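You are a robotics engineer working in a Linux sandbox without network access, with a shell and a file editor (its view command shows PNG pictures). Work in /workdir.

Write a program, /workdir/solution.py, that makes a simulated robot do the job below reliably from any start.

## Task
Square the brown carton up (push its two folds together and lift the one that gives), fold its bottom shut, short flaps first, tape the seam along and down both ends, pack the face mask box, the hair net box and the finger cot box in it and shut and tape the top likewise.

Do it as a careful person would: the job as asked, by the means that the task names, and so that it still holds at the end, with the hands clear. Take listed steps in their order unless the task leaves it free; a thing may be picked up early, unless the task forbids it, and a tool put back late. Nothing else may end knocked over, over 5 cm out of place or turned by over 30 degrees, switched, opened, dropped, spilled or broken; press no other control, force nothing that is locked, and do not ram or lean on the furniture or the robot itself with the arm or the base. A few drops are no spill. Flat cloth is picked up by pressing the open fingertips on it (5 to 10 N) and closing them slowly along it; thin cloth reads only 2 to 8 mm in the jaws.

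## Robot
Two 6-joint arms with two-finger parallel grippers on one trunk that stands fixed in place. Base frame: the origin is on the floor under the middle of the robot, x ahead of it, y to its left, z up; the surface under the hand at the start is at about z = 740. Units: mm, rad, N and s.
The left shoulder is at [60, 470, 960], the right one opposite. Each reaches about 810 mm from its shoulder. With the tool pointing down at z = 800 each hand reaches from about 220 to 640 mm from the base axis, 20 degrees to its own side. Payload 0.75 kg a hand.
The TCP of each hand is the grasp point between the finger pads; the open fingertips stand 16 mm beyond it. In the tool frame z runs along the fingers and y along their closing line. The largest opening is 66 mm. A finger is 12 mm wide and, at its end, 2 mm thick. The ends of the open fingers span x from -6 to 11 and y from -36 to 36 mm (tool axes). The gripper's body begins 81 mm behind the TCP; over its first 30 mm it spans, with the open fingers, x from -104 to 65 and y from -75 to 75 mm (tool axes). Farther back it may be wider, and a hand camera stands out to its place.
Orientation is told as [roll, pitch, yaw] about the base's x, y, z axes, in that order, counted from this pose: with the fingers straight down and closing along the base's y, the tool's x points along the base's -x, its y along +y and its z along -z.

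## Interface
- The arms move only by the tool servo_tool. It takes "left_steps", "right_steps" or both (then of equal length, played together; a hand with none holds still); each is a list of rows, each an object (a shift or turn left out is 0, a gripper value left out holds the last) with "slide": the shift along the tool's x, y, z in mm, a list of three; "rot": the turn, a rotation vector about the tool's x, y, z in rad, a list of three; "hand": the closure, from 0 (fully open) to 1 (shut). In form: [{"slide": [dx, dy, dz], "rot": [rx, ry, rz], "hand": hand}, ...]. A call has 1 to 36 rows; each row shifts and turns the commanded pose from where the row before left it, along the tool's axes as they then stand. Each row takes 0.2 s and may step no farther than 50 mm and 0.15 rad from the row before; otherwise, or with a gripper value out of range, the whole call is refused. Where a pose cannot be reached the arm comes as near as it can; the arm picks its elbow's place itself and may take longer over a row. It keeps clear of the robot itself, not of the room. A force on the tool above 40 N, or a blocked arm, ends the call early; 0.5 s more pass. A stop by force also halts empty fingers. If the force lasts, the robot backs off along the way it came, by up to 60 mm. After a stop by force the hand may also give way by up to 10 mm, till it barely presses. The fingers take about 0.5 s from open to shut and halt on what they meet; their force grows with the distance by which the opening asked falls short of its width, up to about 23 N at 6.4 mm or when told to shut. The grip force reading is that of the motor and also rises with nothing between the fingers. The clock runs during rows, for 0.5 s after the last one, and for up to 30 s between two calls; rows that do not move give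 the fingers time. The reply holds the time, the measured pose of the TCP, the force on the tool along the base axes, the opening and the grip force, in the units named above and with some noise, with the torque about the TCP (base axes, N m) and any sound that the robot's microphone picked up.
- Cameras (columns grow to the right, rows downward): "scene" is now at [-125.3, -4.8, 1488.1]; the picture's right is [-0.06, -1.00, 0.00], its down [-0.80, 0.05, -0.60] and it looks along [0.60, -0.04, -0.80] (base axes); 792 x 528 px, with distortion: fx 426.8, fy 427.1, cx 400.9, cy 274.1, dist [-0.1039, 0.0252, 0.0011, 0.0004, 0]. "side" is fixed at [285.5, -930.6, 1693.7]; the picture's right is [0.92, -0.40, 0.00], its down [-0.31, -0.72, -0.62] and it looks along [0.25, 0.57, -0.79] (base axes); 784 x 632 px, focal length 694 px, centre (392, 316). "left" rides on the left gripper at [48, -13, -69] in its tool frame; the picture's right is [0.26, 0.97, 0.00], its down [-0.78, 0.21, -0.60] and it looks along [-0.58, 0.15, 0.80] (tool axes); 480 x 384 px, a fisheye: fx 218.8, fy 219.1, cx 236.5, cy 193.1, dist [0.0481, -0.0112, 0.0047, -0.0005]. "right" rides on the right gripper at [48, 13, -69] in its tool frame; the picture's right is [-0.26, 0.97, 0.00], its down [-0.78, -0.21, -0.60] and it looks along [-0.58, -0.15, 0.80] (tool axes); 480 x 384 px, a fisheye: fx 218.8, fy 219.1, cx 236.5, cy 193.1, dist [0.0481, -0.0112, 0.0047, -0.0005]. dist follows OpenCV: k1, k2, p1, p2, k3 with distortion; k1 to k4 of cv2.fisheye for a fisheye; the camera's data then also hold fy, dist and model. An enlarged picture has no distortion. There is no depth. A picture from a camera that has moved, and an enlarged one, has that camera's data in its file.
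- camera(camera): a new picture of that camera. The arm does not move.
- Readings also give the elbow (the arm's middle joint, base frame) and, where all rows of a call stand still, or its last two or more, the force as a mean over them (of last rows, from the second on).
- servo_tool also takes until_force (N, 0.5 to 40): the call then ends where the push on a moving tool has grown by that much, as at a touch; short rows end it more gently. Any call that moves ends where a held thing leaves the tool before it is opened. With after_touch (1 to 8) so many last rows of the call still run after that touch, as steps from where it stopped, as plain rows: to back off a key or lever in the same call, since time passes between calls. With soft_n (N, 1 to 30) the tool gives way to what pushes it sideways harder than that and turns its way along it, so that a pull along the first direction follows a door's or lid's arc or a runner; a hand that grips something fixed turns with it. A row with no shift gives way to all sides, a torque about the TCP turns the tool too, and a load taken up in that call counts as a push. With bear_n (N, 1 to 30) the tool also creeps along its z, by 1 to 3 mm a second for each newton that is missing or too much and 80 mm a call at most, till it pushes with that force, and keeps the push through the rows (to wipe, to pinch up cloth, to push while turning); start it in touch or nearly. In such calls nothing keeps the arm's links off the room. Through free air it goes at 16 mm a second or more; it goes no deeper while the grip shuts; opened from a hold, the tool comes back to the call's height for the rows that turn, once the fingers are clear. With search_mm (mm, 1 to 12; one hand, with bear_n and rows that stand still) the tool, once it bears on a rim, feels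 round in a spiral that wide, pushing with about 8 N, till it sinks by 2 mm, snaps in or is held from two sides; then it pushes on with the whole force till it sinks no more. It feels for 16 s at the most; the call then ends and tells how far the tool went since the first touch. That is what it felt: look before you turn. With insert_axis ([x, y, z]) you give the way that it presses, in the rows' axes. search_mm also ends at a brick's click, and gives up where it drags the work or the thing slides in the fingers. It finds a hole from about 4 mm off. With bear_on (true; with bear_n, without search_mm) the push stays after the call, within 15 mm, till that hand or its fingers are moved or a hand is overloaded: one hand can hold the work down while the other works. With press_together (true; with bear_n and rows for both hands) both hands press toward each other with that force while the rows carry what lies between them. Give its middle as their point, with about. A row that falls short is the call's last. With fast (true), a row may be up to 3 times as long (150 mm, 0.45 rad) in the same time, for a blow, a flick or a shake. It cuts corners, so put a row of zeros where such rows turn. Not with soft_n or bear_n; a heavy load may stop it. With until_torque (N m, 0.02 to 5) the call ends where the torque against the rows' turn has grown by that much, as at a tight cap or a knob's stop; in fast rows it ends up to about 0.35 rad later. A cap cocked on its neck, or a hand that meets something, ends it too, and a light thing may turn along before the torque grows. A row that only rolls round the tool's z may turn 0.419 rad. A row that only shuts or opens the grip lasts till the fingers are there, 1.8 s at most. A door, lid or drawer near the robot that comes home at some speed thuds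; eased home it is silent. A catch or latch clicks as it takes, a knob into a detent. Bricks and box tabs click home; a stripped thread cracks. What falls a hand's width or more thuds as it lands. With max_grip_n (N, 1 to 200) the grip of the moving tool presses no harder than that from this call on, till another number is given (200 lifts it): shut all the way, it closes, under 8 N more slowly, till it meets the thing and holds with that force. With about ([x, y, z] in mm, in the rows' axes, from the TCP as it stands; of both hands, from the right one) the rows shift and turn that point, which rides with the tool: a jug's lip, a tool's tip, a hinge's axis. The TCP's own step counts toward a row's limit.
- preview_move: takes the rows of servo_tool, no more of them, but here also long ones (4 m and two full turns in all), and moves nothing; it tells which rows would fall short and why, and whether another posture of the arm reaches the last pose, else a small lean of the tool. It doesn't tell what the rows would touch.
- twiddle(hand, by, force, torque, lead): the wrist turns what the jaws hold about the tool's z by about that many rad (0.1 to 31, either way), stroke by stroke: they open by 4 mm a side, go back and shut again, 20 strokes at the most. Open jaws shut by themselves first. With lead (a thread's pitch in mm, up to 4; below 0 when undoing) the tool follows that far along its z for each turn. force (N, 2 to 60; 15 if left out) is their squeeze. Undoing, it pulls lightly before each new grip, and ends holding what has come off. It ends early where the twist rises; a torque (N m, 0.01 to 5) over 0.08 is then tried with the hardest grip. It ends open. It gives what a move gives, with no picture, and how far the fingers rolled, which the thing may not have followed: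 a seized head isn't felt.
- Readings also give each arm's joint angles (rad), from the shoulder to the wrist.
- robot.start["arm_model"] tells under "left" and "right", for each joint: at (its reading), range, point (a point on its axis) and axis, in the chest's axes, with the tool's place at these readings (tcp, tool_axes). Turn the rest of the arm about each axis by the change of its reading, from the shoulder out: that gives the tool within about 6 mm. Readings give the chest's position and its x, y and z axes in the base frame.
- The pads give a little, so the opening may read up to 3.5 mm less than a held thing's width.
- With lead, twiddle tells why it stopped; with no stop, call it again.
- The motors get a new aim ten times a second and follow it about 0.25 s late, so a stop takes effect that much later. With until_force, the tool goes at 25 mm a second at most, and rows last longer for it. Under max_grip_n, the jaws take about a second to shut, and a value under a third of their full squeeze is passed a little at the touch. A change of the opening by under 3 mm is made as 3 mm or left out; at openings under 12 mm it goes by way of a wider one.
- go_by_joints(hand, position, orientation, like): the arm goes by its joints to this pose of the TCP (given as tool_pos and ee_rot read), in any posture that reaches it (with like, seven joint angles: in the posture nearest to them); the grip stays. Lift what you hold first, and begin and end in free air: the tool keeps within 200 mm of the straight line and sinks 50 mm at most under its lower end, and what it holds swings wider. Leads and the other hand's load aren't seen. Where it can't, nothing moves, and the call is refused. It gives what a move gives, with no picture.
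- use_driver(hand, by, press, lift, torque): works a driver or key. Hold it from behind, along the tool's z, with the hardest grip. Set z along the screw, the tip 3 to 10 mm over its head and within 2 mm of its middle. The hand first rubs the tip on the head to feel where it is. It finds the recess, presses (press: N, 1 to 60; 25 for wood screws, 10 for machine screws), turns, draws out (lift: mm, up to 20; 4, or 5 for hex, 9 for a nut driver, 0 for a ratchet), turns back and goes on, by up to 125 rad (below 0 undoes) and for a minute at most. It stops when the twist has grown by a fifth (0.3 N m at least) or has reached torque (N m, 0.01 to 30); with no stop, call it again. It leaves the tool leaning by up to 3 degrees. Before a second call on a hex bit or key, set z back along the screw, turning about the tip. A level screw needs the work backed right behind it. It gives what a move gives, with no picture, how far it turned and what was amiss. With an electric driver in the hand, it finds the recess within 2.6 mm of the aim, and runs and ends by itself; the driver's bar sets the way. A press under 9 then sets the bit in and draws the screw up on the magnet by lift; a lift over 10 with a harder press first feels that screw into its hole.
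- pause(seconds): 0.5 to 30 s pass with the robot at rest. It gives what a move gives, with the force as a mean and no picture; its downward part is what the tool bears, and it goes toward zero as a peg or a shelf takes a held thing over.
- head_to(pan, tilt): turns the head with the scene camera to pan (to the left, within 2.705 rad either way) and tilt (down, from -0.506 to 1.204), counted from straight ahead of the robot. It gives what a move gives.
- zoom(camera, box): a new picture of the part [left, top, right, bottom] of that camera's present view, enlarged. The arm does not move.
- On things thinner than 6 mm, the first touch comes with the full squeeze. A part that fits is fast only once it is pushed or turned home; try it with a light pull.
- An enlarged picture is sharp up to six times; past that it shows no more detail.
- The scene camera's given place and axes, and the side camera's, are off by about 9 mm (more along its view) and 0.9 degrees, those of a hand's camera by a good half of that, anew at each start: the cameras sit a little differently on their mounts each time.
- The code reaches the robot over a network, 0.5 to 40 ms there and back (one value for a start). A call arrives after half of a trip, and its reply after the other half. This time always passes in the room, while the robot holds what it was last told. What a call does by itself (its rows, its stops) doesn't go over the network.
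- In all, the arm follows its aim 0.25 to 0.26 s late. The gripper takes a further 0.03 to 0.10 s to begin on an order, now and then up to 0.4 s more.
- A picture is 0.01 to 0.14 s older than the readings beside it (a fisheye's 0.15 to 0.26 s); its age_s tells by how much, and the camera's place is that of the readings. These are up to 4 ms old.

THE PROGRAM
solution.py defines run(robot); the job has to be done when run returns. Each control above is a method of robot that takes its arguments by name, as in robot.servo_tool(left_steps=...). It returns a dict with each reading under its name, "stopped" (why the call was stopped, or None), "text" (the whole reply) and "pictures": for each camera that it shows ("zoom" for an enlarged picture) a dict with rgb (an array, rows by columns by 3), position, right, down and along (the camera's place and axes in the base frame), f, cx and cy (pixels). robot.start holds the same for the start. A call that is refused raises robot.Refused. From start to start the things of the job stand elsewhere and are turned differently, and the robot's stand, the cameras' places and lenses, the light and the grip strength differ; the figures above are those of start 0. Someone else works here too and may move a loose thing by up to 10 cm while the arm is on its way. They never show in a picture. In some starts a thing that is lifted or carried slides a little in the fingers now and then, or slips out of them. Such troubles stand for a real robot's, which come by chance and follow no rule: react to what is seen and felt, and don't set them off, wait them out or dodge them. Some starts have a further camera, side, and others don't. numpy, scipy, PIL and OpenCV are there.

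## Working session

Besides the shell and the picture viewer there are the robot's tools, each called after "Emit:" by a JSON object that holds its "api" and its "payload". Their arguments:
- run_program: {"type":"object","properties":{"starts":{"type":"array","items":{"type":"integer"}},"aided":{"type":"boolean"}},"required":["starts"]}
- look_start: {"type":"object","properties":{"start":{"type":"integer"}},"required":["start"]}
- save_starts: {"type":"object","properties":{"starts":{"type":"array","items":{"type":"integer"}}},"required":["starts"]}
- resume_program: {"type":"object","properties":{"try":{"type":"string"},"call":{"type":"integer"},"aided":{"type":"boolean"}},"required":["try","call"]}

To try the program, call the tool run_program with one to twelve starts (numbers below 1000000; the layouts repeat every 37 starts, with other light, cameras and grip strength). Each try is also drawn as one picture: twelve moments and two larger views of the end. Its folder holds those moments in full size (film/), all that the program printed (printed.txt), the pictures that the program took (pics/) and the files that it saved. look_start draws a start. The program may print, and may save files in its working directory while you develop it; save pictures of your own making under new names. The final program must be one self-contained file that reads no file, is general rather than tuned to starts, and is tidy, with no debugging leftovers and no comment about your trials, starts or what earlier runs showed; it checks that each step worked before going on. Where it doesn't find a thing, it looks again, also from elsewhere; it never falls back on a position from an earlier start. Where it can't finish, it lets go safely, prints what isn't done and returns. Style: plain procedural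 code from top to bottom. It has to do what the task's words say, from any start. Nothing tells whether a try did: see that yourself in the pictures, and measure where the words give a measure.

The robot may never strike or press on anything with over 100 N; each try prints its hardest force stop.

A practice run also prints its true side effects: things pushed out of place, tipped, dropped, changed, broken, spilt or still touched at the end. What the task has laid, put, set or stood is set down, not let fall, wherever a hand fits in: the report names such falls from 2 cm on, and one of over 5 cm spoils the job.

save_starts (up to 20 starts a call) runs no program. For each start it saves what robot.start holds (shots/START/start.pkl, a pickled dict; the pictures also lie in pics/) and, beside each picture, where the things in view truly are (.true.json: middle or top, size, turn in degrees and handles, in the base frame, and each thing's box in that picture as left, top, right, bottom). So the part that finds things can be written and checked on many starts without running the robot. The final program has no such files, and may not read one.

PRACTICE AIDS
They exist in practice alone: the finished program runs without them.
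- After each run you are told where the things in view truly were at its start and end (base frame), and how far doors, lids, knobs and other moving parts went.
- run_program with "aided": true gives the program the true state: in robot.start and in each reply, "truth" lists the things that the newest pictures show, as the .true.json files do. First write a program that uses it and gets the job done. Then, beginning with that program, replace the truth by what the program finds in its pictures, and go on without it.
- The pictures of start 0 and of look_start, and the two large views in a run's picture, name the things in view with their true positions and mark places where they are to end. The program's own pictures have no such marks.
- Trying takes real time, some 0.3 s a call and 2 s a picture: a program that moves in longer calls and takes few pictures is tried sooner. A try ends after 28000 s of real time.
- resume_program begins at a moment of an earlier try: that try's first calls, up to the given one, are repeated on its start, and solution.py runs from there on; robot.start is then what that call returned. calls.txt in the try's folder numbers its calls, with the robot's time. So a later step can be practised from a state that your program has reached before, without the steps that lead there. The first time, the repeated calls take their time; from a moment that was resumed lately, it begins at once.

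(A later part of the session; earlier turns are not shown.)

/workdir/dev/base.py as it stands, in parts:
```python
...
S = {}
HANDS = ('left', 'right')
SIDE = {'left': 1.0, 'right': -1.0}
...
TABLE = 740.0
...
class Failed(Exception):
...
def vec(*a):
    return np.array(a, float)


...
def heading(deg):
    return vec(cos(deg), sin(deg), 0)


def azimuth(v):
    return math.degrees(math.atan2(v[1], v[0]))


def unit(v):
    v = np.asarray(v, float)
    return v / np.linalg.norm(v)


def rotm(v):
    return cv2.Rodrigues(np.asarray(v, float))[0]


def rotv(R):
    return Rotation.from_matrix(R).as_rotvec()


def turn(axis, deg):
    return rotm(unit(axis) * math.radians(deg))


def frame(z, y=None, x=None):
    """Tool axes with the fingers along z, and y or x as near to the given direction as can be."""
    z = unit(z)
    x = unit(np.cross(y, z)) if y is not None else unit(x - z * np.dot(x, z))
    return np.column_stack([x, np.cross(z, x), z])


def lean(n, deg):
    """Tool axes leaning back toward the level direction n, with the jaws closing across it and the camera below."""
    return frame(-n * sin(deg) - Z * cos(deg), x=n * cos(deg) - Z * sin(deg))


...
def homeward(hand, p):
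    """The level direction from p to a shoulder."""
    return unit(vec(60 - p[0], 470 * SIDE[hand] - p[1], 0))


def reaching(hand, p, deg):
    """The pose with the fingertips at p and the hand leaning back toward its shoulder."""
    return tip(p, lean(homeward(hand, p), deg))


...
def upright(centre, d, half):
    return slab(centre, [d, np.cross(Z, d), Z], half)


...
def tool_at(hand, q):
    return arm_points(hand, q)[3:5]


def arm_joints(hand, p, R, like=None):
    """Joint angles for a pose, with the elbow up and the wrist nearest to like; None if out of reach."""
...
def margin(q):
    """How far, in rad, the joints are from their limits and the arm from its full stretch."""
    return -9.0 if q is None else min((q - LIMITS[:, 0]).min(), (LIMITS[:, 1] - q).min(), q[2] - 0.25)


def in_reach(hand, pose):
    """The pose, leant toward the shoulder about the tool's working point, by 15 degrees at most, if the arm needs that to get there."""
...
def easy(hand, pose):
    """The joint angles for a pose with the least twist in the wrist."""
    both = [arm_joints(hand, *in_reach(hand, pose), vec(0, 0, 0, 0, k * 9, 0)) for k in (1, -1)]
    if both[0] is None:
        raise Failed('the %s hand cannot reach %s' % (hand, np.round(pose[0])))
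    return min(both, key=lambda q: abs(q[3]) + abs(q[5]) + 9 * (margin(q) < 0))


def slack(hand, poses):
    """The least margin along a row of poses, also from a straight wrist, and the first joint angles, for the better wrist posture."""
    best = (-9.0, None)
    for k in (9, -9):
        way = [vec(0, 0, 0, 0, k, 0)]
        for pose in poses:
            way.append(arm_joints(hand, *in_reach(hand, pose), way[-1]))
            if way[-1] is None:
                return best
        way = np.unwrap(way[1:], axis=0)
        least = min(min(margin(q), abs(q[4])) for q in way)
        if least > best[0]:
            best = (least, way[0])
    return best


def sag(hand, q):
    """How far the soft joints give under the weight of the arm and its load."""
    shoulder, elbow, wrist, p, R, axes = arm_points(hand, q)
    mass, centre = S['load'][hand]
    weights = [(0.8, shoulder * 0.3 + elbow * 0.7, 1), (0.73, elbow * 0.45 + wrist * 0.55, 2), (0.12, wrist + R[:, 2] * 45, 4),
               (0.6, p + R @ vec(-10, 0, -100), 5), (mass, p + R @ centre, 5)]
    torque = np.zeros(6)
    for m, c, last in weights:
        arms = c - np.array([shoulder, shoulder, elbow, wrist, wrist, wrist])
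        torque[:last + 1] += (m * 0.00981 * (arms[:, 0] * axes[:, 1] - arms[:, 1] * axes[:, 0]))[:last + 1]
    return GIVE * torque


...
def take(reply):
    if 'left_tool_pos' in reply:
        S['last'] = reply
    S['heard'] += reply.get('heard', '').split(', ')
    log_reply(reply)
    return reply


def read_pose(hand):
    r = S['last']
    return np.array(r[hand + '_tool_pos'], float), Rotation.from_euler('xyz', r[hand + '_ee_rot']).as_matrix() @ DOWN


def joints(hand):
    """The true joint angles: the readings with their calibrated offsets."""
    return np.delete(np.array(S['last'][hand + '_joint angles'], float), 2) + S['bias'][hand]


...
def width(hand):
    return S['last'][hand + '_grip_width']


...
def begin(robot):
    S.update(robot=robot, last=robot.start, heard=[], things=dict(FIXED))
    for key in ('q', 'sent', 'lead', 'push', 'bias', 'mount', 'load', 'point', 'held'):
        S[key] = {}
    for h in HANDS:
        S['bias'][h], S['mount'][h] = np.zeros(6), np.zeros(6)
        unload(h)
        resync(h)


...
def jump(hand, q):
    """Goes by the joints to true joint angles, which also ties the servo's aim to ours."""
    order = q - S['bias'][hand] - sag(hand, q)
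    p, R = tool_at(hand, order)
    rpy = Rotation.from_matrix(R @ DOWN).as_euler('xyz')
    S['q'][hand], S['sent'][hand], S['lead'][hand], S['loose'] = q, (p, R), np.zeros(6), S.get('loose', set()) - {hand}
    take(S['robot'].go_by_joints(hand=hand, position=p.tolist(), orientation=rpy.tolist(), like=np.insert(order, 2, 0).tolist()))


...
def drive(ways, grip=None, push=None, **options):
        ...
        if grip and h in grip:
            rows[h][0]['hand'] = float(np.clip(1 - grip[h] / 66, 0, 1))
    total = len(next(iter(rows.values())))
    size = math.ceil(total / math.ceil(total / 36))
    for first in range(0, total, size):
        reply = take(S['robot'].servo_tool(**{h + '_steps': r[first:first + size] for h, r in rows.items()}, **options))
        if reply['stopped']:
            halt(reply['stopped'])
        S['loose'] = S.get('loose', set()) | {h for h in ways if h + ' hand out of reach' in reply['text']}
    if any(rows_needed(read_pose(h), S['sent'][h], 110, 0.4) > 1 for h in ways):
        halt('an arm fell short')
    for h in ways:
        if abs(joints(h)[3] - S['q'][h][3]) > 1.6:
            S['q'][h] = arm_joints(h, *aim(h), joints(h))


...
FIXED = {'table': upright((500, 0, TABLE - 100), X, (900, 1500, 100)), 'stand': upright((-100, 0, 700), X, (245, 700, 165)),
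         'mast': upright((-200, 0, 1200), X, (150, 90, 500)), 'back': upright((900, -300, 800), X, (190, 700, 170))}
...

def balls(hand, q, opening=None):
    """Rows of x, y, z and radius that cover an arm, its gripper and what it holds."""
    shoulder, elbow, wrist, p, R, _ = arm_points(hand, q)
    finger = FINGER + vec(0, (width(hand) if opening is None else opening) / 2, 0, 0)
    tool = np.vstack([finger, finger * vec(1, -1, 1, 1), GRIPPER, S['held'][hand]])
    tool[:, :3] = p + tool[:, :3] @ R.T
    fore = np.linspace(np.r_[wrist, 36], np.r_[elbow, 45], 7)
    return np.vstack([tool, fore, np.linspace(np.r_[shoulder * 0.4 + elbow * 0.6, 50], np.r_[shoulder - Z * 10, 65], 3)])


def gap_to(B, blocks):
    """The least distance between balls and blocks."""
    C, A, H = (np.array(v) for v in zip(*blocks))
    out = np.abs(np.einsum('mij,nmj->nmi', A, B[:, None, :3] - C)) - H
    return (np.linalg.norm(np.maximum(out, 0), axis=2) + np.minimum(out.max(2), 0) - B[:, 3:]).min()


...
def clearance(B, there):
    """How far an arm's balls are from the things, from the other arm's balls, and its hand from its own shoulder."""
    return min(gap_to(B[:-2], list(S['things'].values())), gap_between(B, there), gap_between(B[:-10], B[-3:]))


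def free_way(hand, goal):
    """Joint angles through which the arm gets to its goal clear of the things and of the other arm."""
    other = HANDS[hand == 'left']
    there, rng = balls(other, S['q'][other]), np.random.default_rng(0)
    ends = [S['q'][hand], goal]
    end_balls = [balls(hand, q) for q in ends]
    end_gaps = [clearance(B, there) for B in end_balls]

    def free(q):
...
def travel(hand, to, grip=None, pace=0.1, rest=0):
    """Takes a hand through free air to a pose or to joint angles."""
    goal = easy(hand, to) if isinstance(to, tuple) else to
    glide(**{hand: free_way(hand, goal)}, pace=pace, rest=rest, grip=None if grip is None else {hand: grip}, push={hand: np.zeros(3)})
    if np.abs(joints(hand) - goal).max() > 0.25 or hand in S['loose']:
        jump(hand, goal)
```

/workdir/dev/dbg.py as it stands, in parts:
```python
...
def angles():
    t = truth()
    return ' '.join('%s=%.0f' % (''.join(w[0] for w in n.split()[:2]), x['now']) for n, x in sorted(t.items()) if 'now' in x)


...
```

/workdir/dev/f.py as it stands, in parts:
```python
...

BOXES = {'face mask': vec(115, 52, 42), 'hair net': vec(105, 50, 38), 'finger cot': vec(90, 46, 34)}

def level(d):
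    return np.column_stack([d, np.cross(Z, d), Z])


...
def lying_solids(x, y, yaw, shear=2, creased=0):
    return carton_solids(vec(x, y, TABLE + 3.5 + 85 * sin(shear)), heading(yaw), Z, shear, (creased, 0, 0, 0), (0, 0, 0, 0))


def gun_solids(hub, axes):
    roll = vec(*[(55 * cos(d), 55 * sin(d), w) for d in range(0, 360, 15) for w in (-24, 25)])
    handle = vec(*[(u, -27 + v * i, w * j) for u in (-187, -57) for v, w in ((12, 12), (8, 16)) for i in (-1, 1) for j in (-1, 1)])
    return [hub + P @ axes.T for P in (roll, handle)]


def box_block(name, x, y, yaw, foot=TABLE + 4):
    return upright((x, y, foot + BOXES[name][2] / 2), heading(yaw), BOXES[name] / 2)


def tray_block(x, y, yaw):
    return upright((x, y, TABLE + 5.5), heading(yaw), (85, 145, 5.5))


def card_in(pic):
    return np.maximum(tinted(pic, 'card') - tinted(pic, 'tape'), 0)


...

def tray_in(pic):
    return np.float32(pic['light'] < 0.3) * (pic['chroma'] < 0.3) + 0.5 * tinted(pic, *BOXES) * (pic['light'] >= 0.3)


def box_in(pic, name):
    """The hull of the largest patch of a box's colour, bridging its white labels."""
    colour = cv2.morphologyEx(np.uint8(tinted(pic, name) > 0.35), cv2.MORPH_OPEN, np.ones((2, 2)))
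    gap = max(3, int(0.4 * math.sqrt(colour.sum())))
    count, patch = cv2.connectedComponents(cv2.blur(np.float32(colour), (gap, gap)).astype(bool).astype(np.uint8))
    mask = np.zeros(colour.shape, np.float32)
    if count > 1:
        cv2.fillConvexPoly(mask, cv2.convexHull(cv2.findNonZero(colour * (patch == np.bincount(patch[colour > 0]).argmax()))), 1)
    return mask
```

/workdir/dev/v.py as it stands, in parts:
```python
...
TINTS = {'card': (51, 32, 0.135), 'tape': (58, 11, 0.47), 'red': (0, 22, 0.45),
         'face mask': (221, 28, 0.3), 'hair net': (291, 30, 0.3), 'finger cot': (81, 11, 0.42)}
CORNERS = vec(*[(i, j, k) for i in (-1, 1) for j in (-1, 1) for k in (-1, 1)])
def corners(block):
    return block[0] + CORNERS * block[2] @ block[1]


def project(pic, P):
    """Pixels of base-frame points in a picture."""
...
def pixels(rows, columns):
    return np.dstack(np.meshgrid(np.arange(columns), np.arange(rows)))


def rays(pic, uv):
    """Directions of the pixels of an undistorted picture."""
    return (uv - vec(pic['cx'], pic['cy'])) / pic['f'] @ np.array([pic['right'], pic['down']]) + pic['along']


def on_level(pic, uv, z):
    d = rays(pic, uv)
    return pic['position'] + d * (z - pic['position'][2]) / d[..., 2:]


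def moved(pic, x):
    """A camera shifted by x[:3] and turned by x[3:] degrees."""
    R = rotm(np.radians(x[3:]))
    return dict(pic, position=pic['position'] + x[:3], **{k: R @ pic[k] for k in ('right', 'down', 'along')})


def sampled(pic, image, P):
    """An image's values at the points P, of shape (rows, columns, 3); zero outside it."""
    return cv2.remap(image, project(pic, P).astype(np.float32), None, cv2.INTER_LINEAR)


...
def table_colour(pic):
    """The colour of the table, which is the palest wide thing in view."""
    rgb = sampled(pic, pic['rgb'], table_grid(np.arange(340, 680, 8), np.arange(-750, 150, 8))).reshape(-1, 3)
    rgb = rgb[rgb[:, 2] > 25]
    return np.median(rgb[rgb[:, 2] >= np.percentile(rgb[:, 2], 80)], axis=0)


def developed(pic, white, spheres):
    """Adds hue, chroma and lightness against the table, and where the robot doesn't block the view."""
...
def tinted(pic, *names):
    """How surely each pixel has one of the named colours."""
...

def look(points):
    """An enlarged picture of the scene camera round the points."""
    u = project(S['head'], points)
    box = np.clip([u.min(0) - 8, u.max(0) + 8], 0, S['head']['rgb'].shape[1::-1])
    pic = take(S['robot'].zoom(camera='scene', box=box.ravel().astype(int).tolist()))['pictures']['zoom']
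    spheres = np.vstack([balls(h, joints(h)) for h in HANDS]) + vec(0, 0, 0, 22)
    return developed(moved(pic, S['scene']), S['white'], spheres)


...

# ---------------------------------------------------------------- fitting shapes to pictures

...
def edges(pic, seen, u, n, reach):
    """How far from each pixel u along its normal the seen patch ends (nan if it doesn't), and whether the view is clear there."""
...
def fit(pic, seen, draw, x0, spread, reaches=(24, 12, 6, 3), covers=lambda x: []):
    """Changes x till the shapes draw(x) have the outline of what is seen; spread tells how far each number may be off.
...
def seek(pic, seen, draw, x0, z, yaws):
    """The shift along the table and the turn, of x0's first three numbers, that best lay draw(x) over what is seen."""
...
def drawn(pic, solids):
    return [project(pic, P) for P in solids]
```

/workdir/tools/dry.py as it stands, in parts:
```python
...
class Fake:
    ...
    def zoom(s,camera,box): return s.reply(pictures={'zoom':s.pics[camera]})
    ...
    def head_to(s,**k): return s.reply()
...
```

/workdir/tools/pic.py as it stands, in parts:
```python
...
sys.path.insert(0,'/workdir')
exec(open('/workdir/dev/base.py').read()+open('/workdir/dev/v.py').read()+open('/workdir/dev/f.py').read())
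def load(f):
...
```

```bash
cd /workdir && python3 - <<'E'
s=open('dev/base.py').read()
a=s.index('def slack('); b=s.index('def sag(')
s=s[:a]+'''def slack(hand, poses):
    """The least margin along a row of poses, also from a straight wrist, and the joint angles, for the better wrist posture."""
    best, poses = (-9.0, []), [in_reach(hand, pose) for pose in poses]
    for k in (9, -9):
        way = [vec(0, 0, 0, 0, k, 0)]
        for pose in poses:
            way.append(arm_joints(hand, *pose, way[-1]))
            if way[-1] is None:
                return best
        way = np.unwrap(way[1:], axis=0)
        least = min(min(margin(q), abs(q[4])) for q in way)
        if least > best[0]:
            best = (least, way)
    return best


'''+s[b:]
s=s.replace('''    S.update(robot=robot, last=robot.start, heard=[], things=dict(FIXED))
    for key in ('q', 'sent', 'lead', 'push', 'bias', 'mount', 'load', 'point', 'held'):''','''    S.update(robot=robot, last=robot.start, heard=[], things=dict(FIXED), loose=set(), scene=np.zeros(6))
    for key in ('q', 'sent', 'lead', 'push', 'bias', 'mount', 'load', 'point', 'held', 'white', 'place'):''')
s=s.replace("S['loose'] = q, (p, R), np.zeros(6), S.get('loose', set()) - {hand}","S['loose'] = q, (p, R), np.zeros(6), S['loose'] - {hand}").replace("S['loose'] = S.get('loose', set()) | {","S['loose'] |= {")
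s=s.replace('''def free_way(hand, goal):''','''def ease(hand, poses, opening=60, ignore=('carton', 'table')):
    """How comfortably an arm passes through poses, from 0 (at a joint's limit, or touching something) to 1; and its first joint angles."""
    least, way = slack(hand, poses)
    if least < 0:
        return least, None
    blocks = [block for name, block in S['things'].items() if name not in ignore]
    return min(1, least / 0.2, (gap_to(np.vstack([balls(hand, q, opening)[:-3] for q in way]), blocks) + 8) / 28), way[0]


def free_way(hand, goal):''')
s=s.replace('''    goal = easy(hand, to) if isinstance(to, tuple) else to
''','''    goal = easy(hand, to) if isinstance(to, tuple) else to
''')
s+='''

def park(*hands):
    """Takes hands to the side, out of the scene camera's view."""
    for h in hands:
        goal = easy(h, reaching(h, vec(340, 560 * SIDE[h], 1060), 0))
        if np.abs(goal - S['q'][h]).max() > 0.15:
            travel(h, goal, pace=0.12)
'''
open('dev/base.py','w').write(s)

s=open('dev/v.py').read()
a=s.index('def look(points)'); b=s.index('# ---------------------------------------------------------------- fitting')
s=s[:a]+'''def face_table():
    """Turns the head to the table and notes the scene camera's data and the table's colour in it."""
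    take(S['robot'].head_to(pan=-0.17, tilt=0.9))
    pic = take(S['robot'].camera(camera='scene'))['pictures']['scene']
    S['white']['scene'], S['head'] = table_colour(pic), dict(pic, rgb=pic['rgb'].shape[1::-1])


def look(points):
    """An enlarged picture of the scene camera round the points."""
    u = project(S['head'], points)
    box = np.clip([u.min(0) - 8, u.max(0) + 8], [(0, 0), (60, 60)], [np.subtract(S['head']['rgb'], 60), S['head']['rgb']])
    pic = take(S['robot'].zoom(camera='scene', box=box.ravel().astype(int).tolist()))['pictures']['zoom']
    spheres = np.vstack([balls(h, joints(h), held=False) for h in HANDS]) + vec(0, 0, 0, 22)
    return developed(moved(pic, S['scene']), S['white']['scene'], spheres)


def hand_view(hand):
    """A hand camera's picture without its distortion, centred a little ahead of the fingertips."""
    raw = take(S['robot'].camera(camera=hand))['pictures'][hand]
    p, R = read_pose(hand)
    A = frame(R @ vec(-0.3, 0, 0.95), y=-R[:, 0])
    pic = dict(position=vec(*raw['position']), right=A[:, 0], down=A[:, 1], along=A[:, 2], f=250.0, cx=352.0, cy=192.0)
    pic['rgb'] = sampled(raw, raw['rgb'], pic['position'] + rays(pic, pixels(448, 704)))
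    fingers = np.vstack([np.linspace((2, s * (width(hand) / 2 + 1), 13, 9), (-2, s * (width(hand) / 2 + 15), -40, 22), 12) for s in (-1, 1)])
    fingers[:, :3] = p + fingers[:, :3] @ R.T
    if hand not in S['white']:
        S['white'][hand] = table_colour(raw)
    return developed(pic, S['white'][hand], fingers)


def hand_camera_error(hand, q, pic, mount, bias):
    """The shift and turn of a hand's camera, at the joint readings q, that come from its mount and the joints' offsets."""
    (p0, R0), (p, R) = tool_at(hand, q), tool_at(hand, q + bias)
    return p + R @ (R0.T @ (pic['position'] - p0) + mount[:3]) - pic['position'], R @ rotm(np.radians(mount[3:])) @ R0.T


def hand_look(hand):
    pic = hand_view(hand)
    shift, R = hand_camera_error(hand, joints(hand) - S['bias'][hand], pic, S['mount'][hand], S['bias'][hand])
    return moved(pic, np.r_[shift, np.degrees(rotv(R))])


'''+s[b:]
s=s.replace("'face mask': (221, 28, 0.3)","'face mask': (224, 20, 0.33)")
open('dev/v.py','w').write(s)
s=open('dev/base.py').read()
s=s.replace("def balls(hand, q, opening=None):","def balls(hand, q, opening=None, held=True):").replace("GRIPPER, S['held'][hand]])","GRIPPER, S['held'][hand][:None if held else 0]])")
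open('dev/base.py','w').write(s)

s=open('dev/f.py').read()
a=s.index('def tray_in'); 
s=s[:a]+'''def tray_in(pic):
    return np.maximum(np.float32(pic['light'] < 0.55), tinted(pic, *BOXES))


def box_in(pic, name):
    """The hull of the largest patch of a box's colour, bridging its white labels."""
    near = on_level(pic, pixels(*pic['hue'].shape), TABLE + 40)[..., 0] < 740
    colour = cv2.morphologyEx(np.uint8((tinted(pic, name) > 0.4) & near), cv2.MORPH_OPEN, np.ones((2, 2)))
    gap = max(3, int(0.4 * math.sqrt(colour.sum())))
    count, patch = cv2.connectedComponents(cv2.dilate(colour, np.ones((gap, gap))))
    mask = np.zeros(colour.shape, np.float32)
    if count > 1:
        cv2.fillConvexPoly(mask, cv2.convexHull(cv2.findNonZero(colour * (patch == np.bincount(patch[colour > 0]).argmax()))), 1)
    return mask


def around(solids, mm):
    return np.vstack([P + vec(i, j, 0) * mm for P in solids for i in (-1, 1) for j in (-1, 1)])


def viewpoints(hand, c, count):
    """Joint angles, as unlike each other as can be, from which a hand's camera looks at a point of the table."""
    other = HANDS[hand == 'left']
    rng, there, found = np.random.default_rng(len(S['place'])), balls(other, S['q'][other]), [S['q'][hand]]
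    for _ in range(4000):
        camera = c + unit(rng.normal(0, 1, 3) + Z * 1.3 + homeward(hand, c) * 0.4) * rng.uniform(330, 480)
        R = frame(c - camera, y=rng.normal(0, 1, 3)) @ turn(Y, 12)
        q = arm_joints(hand, camera - R @ vec(48, 0, -69), R)
        if margin(q) > 0.15 and q[2] < 2.3 and q[4] > 0.3 and abs(q[3]) < 1.5 and abs(q[5]) < 2.2 and camera[2] > TABLE + 240 and camera[0] > 200:
            if clearance(balls(hand, q), there) > 60:
                found.append(q)
    found, chosen = np.array(found), [S['q'][hand]]
    for _ in range(count):
        chosen.append(found[np.linalg.norm((found[:, None] - chosen) * vec(2, 2, 2, 1.5, 2, 0.7), axis=2).min(1).argmax()])
    way = [chosen.pop(0)]
    while chosen:
        way.append(chosen.pop(int(np.argmin([np.abs(q - way[-1]).max() for q in chosen]))))
    return way[1:]


def locate(name, solids, seen_in, spread, rest=(), free=HANDS, hand=None):
    """Fits solids(x), where x begins with a place and a turn on the table, to a picture of a thing. It looks where the thing last was,
    then over the whole table with the free hands out of the way, then with their cameras."""
    known = name in S['place']
    x0 = np.r_[S['place'].get(name, (420, -150, 0)), rest]
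    for eye in [hand] * known + ['wide'] + list(free):
        if eye == 'wide':
            park(*free)
            hand, known, pic = None, False, look(WHOLE_TABLE)
        elif eye and not known:
            travel(eye, viewpoints(eye, vec(*x0[:2], TABLE), 1)[0], rest=3)
        if eye != 'wide':
            pic = hand_look(eye) if eye else look(around(solids(x0), 110))
        x = seek(pic, seen_in(pic), lambda x: drawn(pic, solids(x)), x0, np.mean(solids(x0)[0][:, 2]), range(-24, 25, 8) if known else range(-180, 180, 10))
        if eye not in HANDS:
            pic = look(around(solids(x), 25))
        x, weight, bad = fit(pic, seen_in(pic), lambda x: drawn(pic, solids(x)), x, (20, 20, 6, *spread))
        doubt = np.sqrt(np.diag(np.linalg.inv(weight + np.diag(vec(20, 20, 6, *spread) ** -2)))); seen_note(name, eye, pic, solids(x), seen_in, x, bad, doubt)
        if bad < 0.5 and doubt[:2].max() < 3:
            S['place'][name], S['picture'] = x[:3], pic
            return x
    raise Failed('the %s cannot be seen' % name)


def find_flat(**options):
    """The middle and the long direction of the flat carton; its short upper wall lies at the near end of that direction."""
    new = 'carton' not in S['place']
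    x = locate('carton', lambda x: lying_solids(*x), card_in, (), **options)
    c, e = vec(*x[:2], TABLE), heading(x[2])
    if new:
        across = np.outer(np.r_[60:130:4, -130:-60:4], np.cross(Z, e))[:, None]
        slots = [sampled(S['picture'], S['picture']['light'], c + Z * 12 + across + np.outer(np.arange(-14, 15) + s, e)) for s in (-35, 35)]
        dips = [np.mean(np.median(slot, 1) - slot.min(1)) for slot in slots]
        if dips[1] > dips[0]:
            S['place']['carton'] = x + Z * 180
            return find_flat(**options)
    S['things']['carton'] = upright(c, e, (207, 137, 14))
    return c, e


def gun_blocks(hub, u):
    v = np.cross(Z, u)
    return {'gun': upright(hub, u, (52, 52, 27)), 'gun handle': upright(hub - u * 120 - v * 27, u, (67, 12, 17)),
            'gun nose': upright(hub + u * 85 - v * 42, u, (32, 27, 27))}


def find_gun(**options):
    """The hub of the lying gun and the direction from its handle to its nose."""
    x = locate('tape gun', lambda x: gun_solids(vec(*x[:2], TABLE + 29), level(heading(x[2]))), gun_in, (), **options)
    S['things'].update(gun_blocks(vec(*x[:2], TABLE + 29), heading(x[2])))
    return vec(*x[:2], TABLE + 29), heading(x[2])


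def find_box(name, **options):
    x = locate(name + ' box', lambda x: [corners(box_block(name, *x))], lambda pic: box_in(pic, name), (), **options)
    S['things'][name] = box_block(name, *x)
    return S['things'][name][0], heading(x[2])


def find_things():
    """Notes where the gun, the boxes and their tray are."""
    find_gun()
    boxes = [find_box(name) for name in BOXES]
    x = np.r_[np.mean([b[0] for b in boxes], 0)[:2], azimuth(boxes[1][1])]
    pic = look(around([corners(tray_block(*x))], 50))
    fitted, _, bad = fit(pic, tray_in(pic), lambda x: drawn(pic, [corners(tray_block(*x))]), x, (25, 25, 8), (48, 24, 12, 6)); seen_note('tray', None, pic, [corners(tray_block(*fitted))], tray_in, fitted, bad, fitted - x)
    S['things']['tray'] = tray_block(*(fitted if bad < 0.5 else x))
    S['things'].pop('clutter', None)
'''
s=s.replace("BOXES = {","WHOLE_TABLE = vec(*[(x, y, z) for x in (170, 720) for y in (-800, 420) for z in (TABLE, TABLE + 60)])\nBOXES = {",1)
open('dev/f.py','w').write(s)
E
cat > dev/cal.py <<'E'

# ---------------------------------------------------------------- calibration

def camera_error(view, x):
    """How a camera must be moved to see the flat carton where it was taken to lie, given the errors x of robot and carton."""
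    hand, q, pic, flat, batch = view
    shift, R = x[:3], rotm(np.radians(x[3:6]))
    if hand:
        mount, bias = x[6:30].reshape(2, 2, 6)[HANDS.index(hand)]
        shift, R = hand_camera_error(hand, q, pic, mount, np.radians(bias))
    dx, dy, yaw = x[30 + 3 * batch:][:3]
    back, arm = turn(Z, -yaw), pic['position'] - vec(*flat[:2], 0)
    return np.r_[back @ (arm + shift - vec(dx, dy, 0)) - arm, np.degrees(rotv(back @ R))]


def adjust(views):
    """Finds the scene camera's error, and each arm's camera error and joint offsets, that explain all views of the flat carton."""
    spread = np.r_[[6.5] * 3, [0.55] * 3, np.tile([4, 4, 6] + [0.35] * 3 + [0.8] * 3 + [2.5] * 3, 2), np.tile([30, 30, 5], views[-1][4] + 1)]
    x = spread * 0
    for reaches, leeway in (((48, 24, 12, 6), 20), ((12, 6, 3), 8), ((3,), 8)):
        sightings = []
        for view in views:
            pic, solids = view[2], lying_solids(*view[3])
            seen, weight, bad = fit(pic, card_in(pic), lambda d: drawn(moved(pic, d), solids), camera_error(view, x),
                                    np.repeat((leeway, leeway / 5), 3), reaches)
            doubt = np.linalg.inv(weight + np.eye(6) * 1e-4) + np.diag([0.3] * 3 + [0.005] * 3)
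            if bad < 0.3:
                sightings.append((view, seen, np.linalg.cholesky(np.linalg.inv(doubt)).T))
        if min(sum(s[0][0] == h for s in sightings) for h in HANDS) < 3:
            return None

        def misfit(x):
            off = np.array([weight @ (camera_error(view, x) - seen) for view, seen, weight in sightings])
            size = (off * off).sum(1, keepdims=True) / 4 + 1e-9
            return np.r_[x / spread / 2, (off * np.sqrt(np.log1p(size) / size)).ravel()]

        x = least_squares(misfit, x, x_scale=spread, ftol=1e-4).x
    cal_note(x, views, sightings, misfit)
    return x


def survey(views):
    """Adds views of the flat carton from all three cameras to the earlier ones, and calibrates arms and cameras by them."""
    for _ in range(3):
        c, e = find_flat()
        flat, batch = S['place']['carton'], views[-1][4] + 1 if views else 0
        new = [(None, None, moved(S['picture'], -S['scene']), flat, batch)]
        for h in HANDS:
            for q in viewpoints(h, c, 7):
                travel(h, q, grip=66, rest=3, pace=0.12)
                pic = hand_view(h)
                new.append((h, joints(h) - S['bias'][h], pic, flat, batch))
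            park(h)
        c2, e2 = find_flat()
        x = adjust(views + new) if np.linalg.norm(c2 - c) + 200 * np.linalg.norm(e2 - e) < 5 else None
        if x is not None:
            views += new
            S['scene'] = x[:6]
            for h, (mount, bias) in zip(HANDS, x[6:30].reshape(2, 2, 6)):
                S['q'][h] = S['q'][h] + np.radians(bias) - S['bias'][h]
                S['mount'][h], S['bias'][h] = mount, np.radians(bias)
            return
    raise Failed('the cameras cannot be calibrated')
E
cat > dev/s1.py <<'E'

# ---------------------------------------------------------------- choosing where to work

NOTHING = np.zeros(3)


def footprint(c, e, half):
    """Points on the table along the sides of an oblong, as balls without size."""
    rim = vec(*[(i, j, 0) for t in np.linspace(-1, 1, 15) for s in (-1, 1) for i, j in ((t, s), (s, t))]) * (*half, 0)
    return np.column_stack([vec(*c[:2], TABLE + 9) + rim @ level(e).T, np.zeros(len(rim))])


def room_for(c, e, half):
    """How far an oblong on the table stays from the other things on it."""
    return gap_to(footprint(c, e, half), [(p, A, h + Z * 30) for name, (p, A, h) in S['things'].items() if name not in ('carton', *FIXED)])


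def on_table(pic, points):
    """Whether the points lie on the table's top, which is paler than the floor beyond its edges."""
    patches = vec(*points)[:, None] * vec(1, 1, 0) + Z * TABLE + CORNERS * vec(8, 25, 0) * np.linspace(0.5, 1, 8)[:, None]
    return bool((np.median(sampled(pic, pic['light'], patches), 1) > 0.56).all())


def best_of(places, cost, merit):
    """The place with the highest merit, which is 1 at most, less its cost."""
    best = (-99, None)
    for place in sorted(places, key=cost):
        if 1 - cost(place) <= best[0]:
            break
        value = 1
        for part in merit(place):
            value = min(value, part)
            if value - cost(place) <= best[0]:
                break
        best = max(best, (value - cost(place), place), key=lambda b: b[0])
    return best[1]


def work_place(table):
    """Where the standing carton is within both arms' reach, on the table and clear of the tray."""
    def cost(place):
        return (((vec(*place) - (365, -195, -65)) / (110, 90, 14)) ** 2).sum()

    def merit(place):
        c, e = vec(*place[:2], 793), heading(place[2])
        yield 1 if on_table(table, [c - X * 62]) else -9
        yield (room_for(c, e, (128, 93)) + 4) / 24
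        yield ease('left', [squeeze('left', lean(-e, 82), c + Z * 24, e, gap) for gap in (0, 45)], 0)[0]

    x, y, yaw = best_of([(x, y, yaw) for x in range(325, 470, 10) for y in range(-275, -130, 10) for yaw in range(-74, -55, 3)], cost, merit); plan_note('work', (x, y, yaw), cost, merit)
    return vec(x, y, 0), heading(yaw)


def squaring_place(table, flat, c2, e2):
    """Where the flat carton is best squared up, and whether it lies well enough as it is."""
    def cost(place):
        away = np.linalg.norm((vec(*place[:2]) - flat[:2], ((place[2] - flat[2] + 180) % 360 - 180) * vec(3, 0)))
        return (((vec(*place) - (385, -200, -85)) / (350, 250, 70)) ** 2).sum() + (away > 0) * (0.12 + away / 2000)

    def merit(place):
        c, e = vec(*place[:2], TABLE), heading(place[2])
        fold, tube = c - e * 205, c - e * 20 + Z * 88.5
        yield 1 if on_table(table, [c + e * s - X * 45 for s in (-170, 170)]) and c[0] - 137 * abs(e[1]) - 205 * abs(e[0]) > 190 else -9
        yield (room_for(c, e, (207, 137)) + 12) / 24
        yield ease('left', [stopping(fold, e, *s) for s in ((-12, 25, 24), (-8, 1, 24), (63, 1, 44), (37, 8, 32))], 0)[0]
        yield ease('right', [hooking(fold, e, 428, 0, 0)], 0)[0]
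        yield ease('right', [hooking(fold, e, s, z) for s, z in ((418, 11), (305, 175))], 66)[0]
        yield ease('left', [creasing(tube, e, *s) for s in ((0, 40), (45, 4), (90, 4))], 0)[0]
        for h in HANDS:
            yield best_roll(h, STANDING[h], standing_stations(tube, e, 10, c2, e2)[::4])[0]

    places = [tuple(flat)] + [(x, y, yaw) for x in range(330, 530, 20) for y in range(-330, -90, 15) for yaw in range(-112, -55, 8)]
    best = best_of(places, cost, merit); plan_note('square', best, cost, merit)
    return best


# ---------------------------------------------------------------- squaring up and standing

def drag_way(start, goal):
    """Places through which the flat carton can slide to its goal without meeting anything."""
    goal = vec(*goal[:2], start[2] + (goal[2] - start[2] + 180) % 360 - 180)

    def room(a, b):
        return min(room_for(x, heading(x[2]), (207, 137)) for x in np.linspace(a, b, 12)[1:])

    rng = np.random.default_rng(0)
    ways = [[goal]] + [[start + (goal - start) * rng.random() + rng.normal(0, 1, 3) * (45, 45, 12), goal] for _ in range(120)]
    enough = min(15, room(start, start), room(goal, goal))
    return max(ways, key=lambda way: min(enough, *map(room, [start] + way, way)) - np.abs(np.diff([start] + way, axis=0) * (1, 1, 3)).sum() / 100 - len(way))


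def drag(goal):
    """Slides the flat carton toward a place by the open fingertips of the right hand, unless it has just been moved."""
    start = S['place']['carton']
    way = np.vstack([np.linspace(a, b, 8, endpoint=False) for a, b in zip(*[[start] + w for w in [drag_way(start, goal)]] , drag_way(start, goal))])
E
echo
```

```text
(no output)
```

```bash
cd /workdir; ls; ls dev tools; wc -l dev/*.py tools/*.py; cat mk.sh; ls runs | tail -30
```

```text
__pycache__
dev
mk.sh
pics
runs
shots
solution.py
start0
tools
view
dev:
aid.py
base.py
base_v1.py
base_v2.py
c1.py
cal.py
cam_old.py
dbg.py
dbg_v2.py
e1.py
e10.py
e11.py
e12.py
e13.py
e14.py
e15.py
e16.py
e17.py
e18.py
e19.py
e2.py
e20.py
e21.py
e22.py
e23.py
e24.py
e25.py
e26.py
e27.py
e28.py
e29.py
e3.py
e4.py
e5.py
e6.py
e7.py
e8.py
e9.py
f.py
fit0.py
gun0.py
s1.py
s2.py
s3.py
s4.py
t1.py
t2.py
v.py
v_area.py

tools:
calfit.py
calmod.py
calsight.py
caltest.py
chroma.py
dry.py
lay.py
log.py
mont.py
ov.py
pic.py
q.py
reh.py
res.py
sh.py
stiff.py
top.py
vt1.py
    93 dev/aid.py
   477 dev/base.py
   225 dev/base_v1.py
   299 dev/base_v2.py
    60 dev/c1.py
    63 dev/cal.py
    37 dev/cam_old.py
   137 dev/dbg.py
   125 dev/dbg_v2.py
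    20 dev/e1.py
    36 dev/e10.py
    60 dev/e11.py
    42 dev/e12.py
    35 dev/e13.py
    27 dev/e14.py
    23 dev/e15.py
    35 dev/e16.py
    26 dev/e17.py
    42 dev/e18.py
    25 dev/e19.py
    33 dev/e2.py
    33 dev/e20.py
    48 dev/e21.py
    37 dev/e22.py
    44 dev/e23.py
    19 dev/e24.py
    33 dev/e25.py
    19 dev/e26.py
    14 dev/e27.py
    16 dev/e28.py
    18 dev/e29.py
    25 dev/e3.py
    27 dev/e4.py
    22 dev/e5.py
    20 dev/e6.py
    18 dev/e7.py
    22 dev/e8.py
    38 dev/e9.py
   159 dev/f.py
   121 dev/fit0.py
    34 dev/gun0.py
    95 dev/s1.py
   115 dev/s2.py
   115 dev/s3.py
    92 dev/s4.py
    18 dev/t1.py
    16 dev/t2.py
   204 dev/v.py
   174 dev/v_area.py
    20 tools/calfit.py
    35 tools/calmod.py
    10 tools/calsight.py
    12 tools/caltest.py
    23 tools/chroma.py
    68 tools/dry.py
    20 tools/lay.py
    10 tools/log.py
    18 tools/mont.py
    16 tools/ov.py
    22 tools/pic.py
     8 tools/q.py
    56 tools/reh.py
    13 tools/res.py
     6 tools/sh.py
    22 tools/stiff.py
    16 tools/top.py
    25 tools/vt1.py
  3916 total
#!/bin/bash
cd /workdir; cat dev/base.py dev/v.py dev/dbg.py "$@" > solution.py; python3 -m py_compile solution.py
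062_start11
063_start11
064_start11
065_start11
066_start11
067_start11
068_start11
069_start11
070_start11
071_start11
072_start11
073_start11
074_start11
075_start11
076_start11
077_start11
078_start1
078_start10
078_start17
078_start25
078_start3
078_start33
078_start35
078_start4
079_start11
079_start17
079_start25
079_start3
079_start35
079_start6
```

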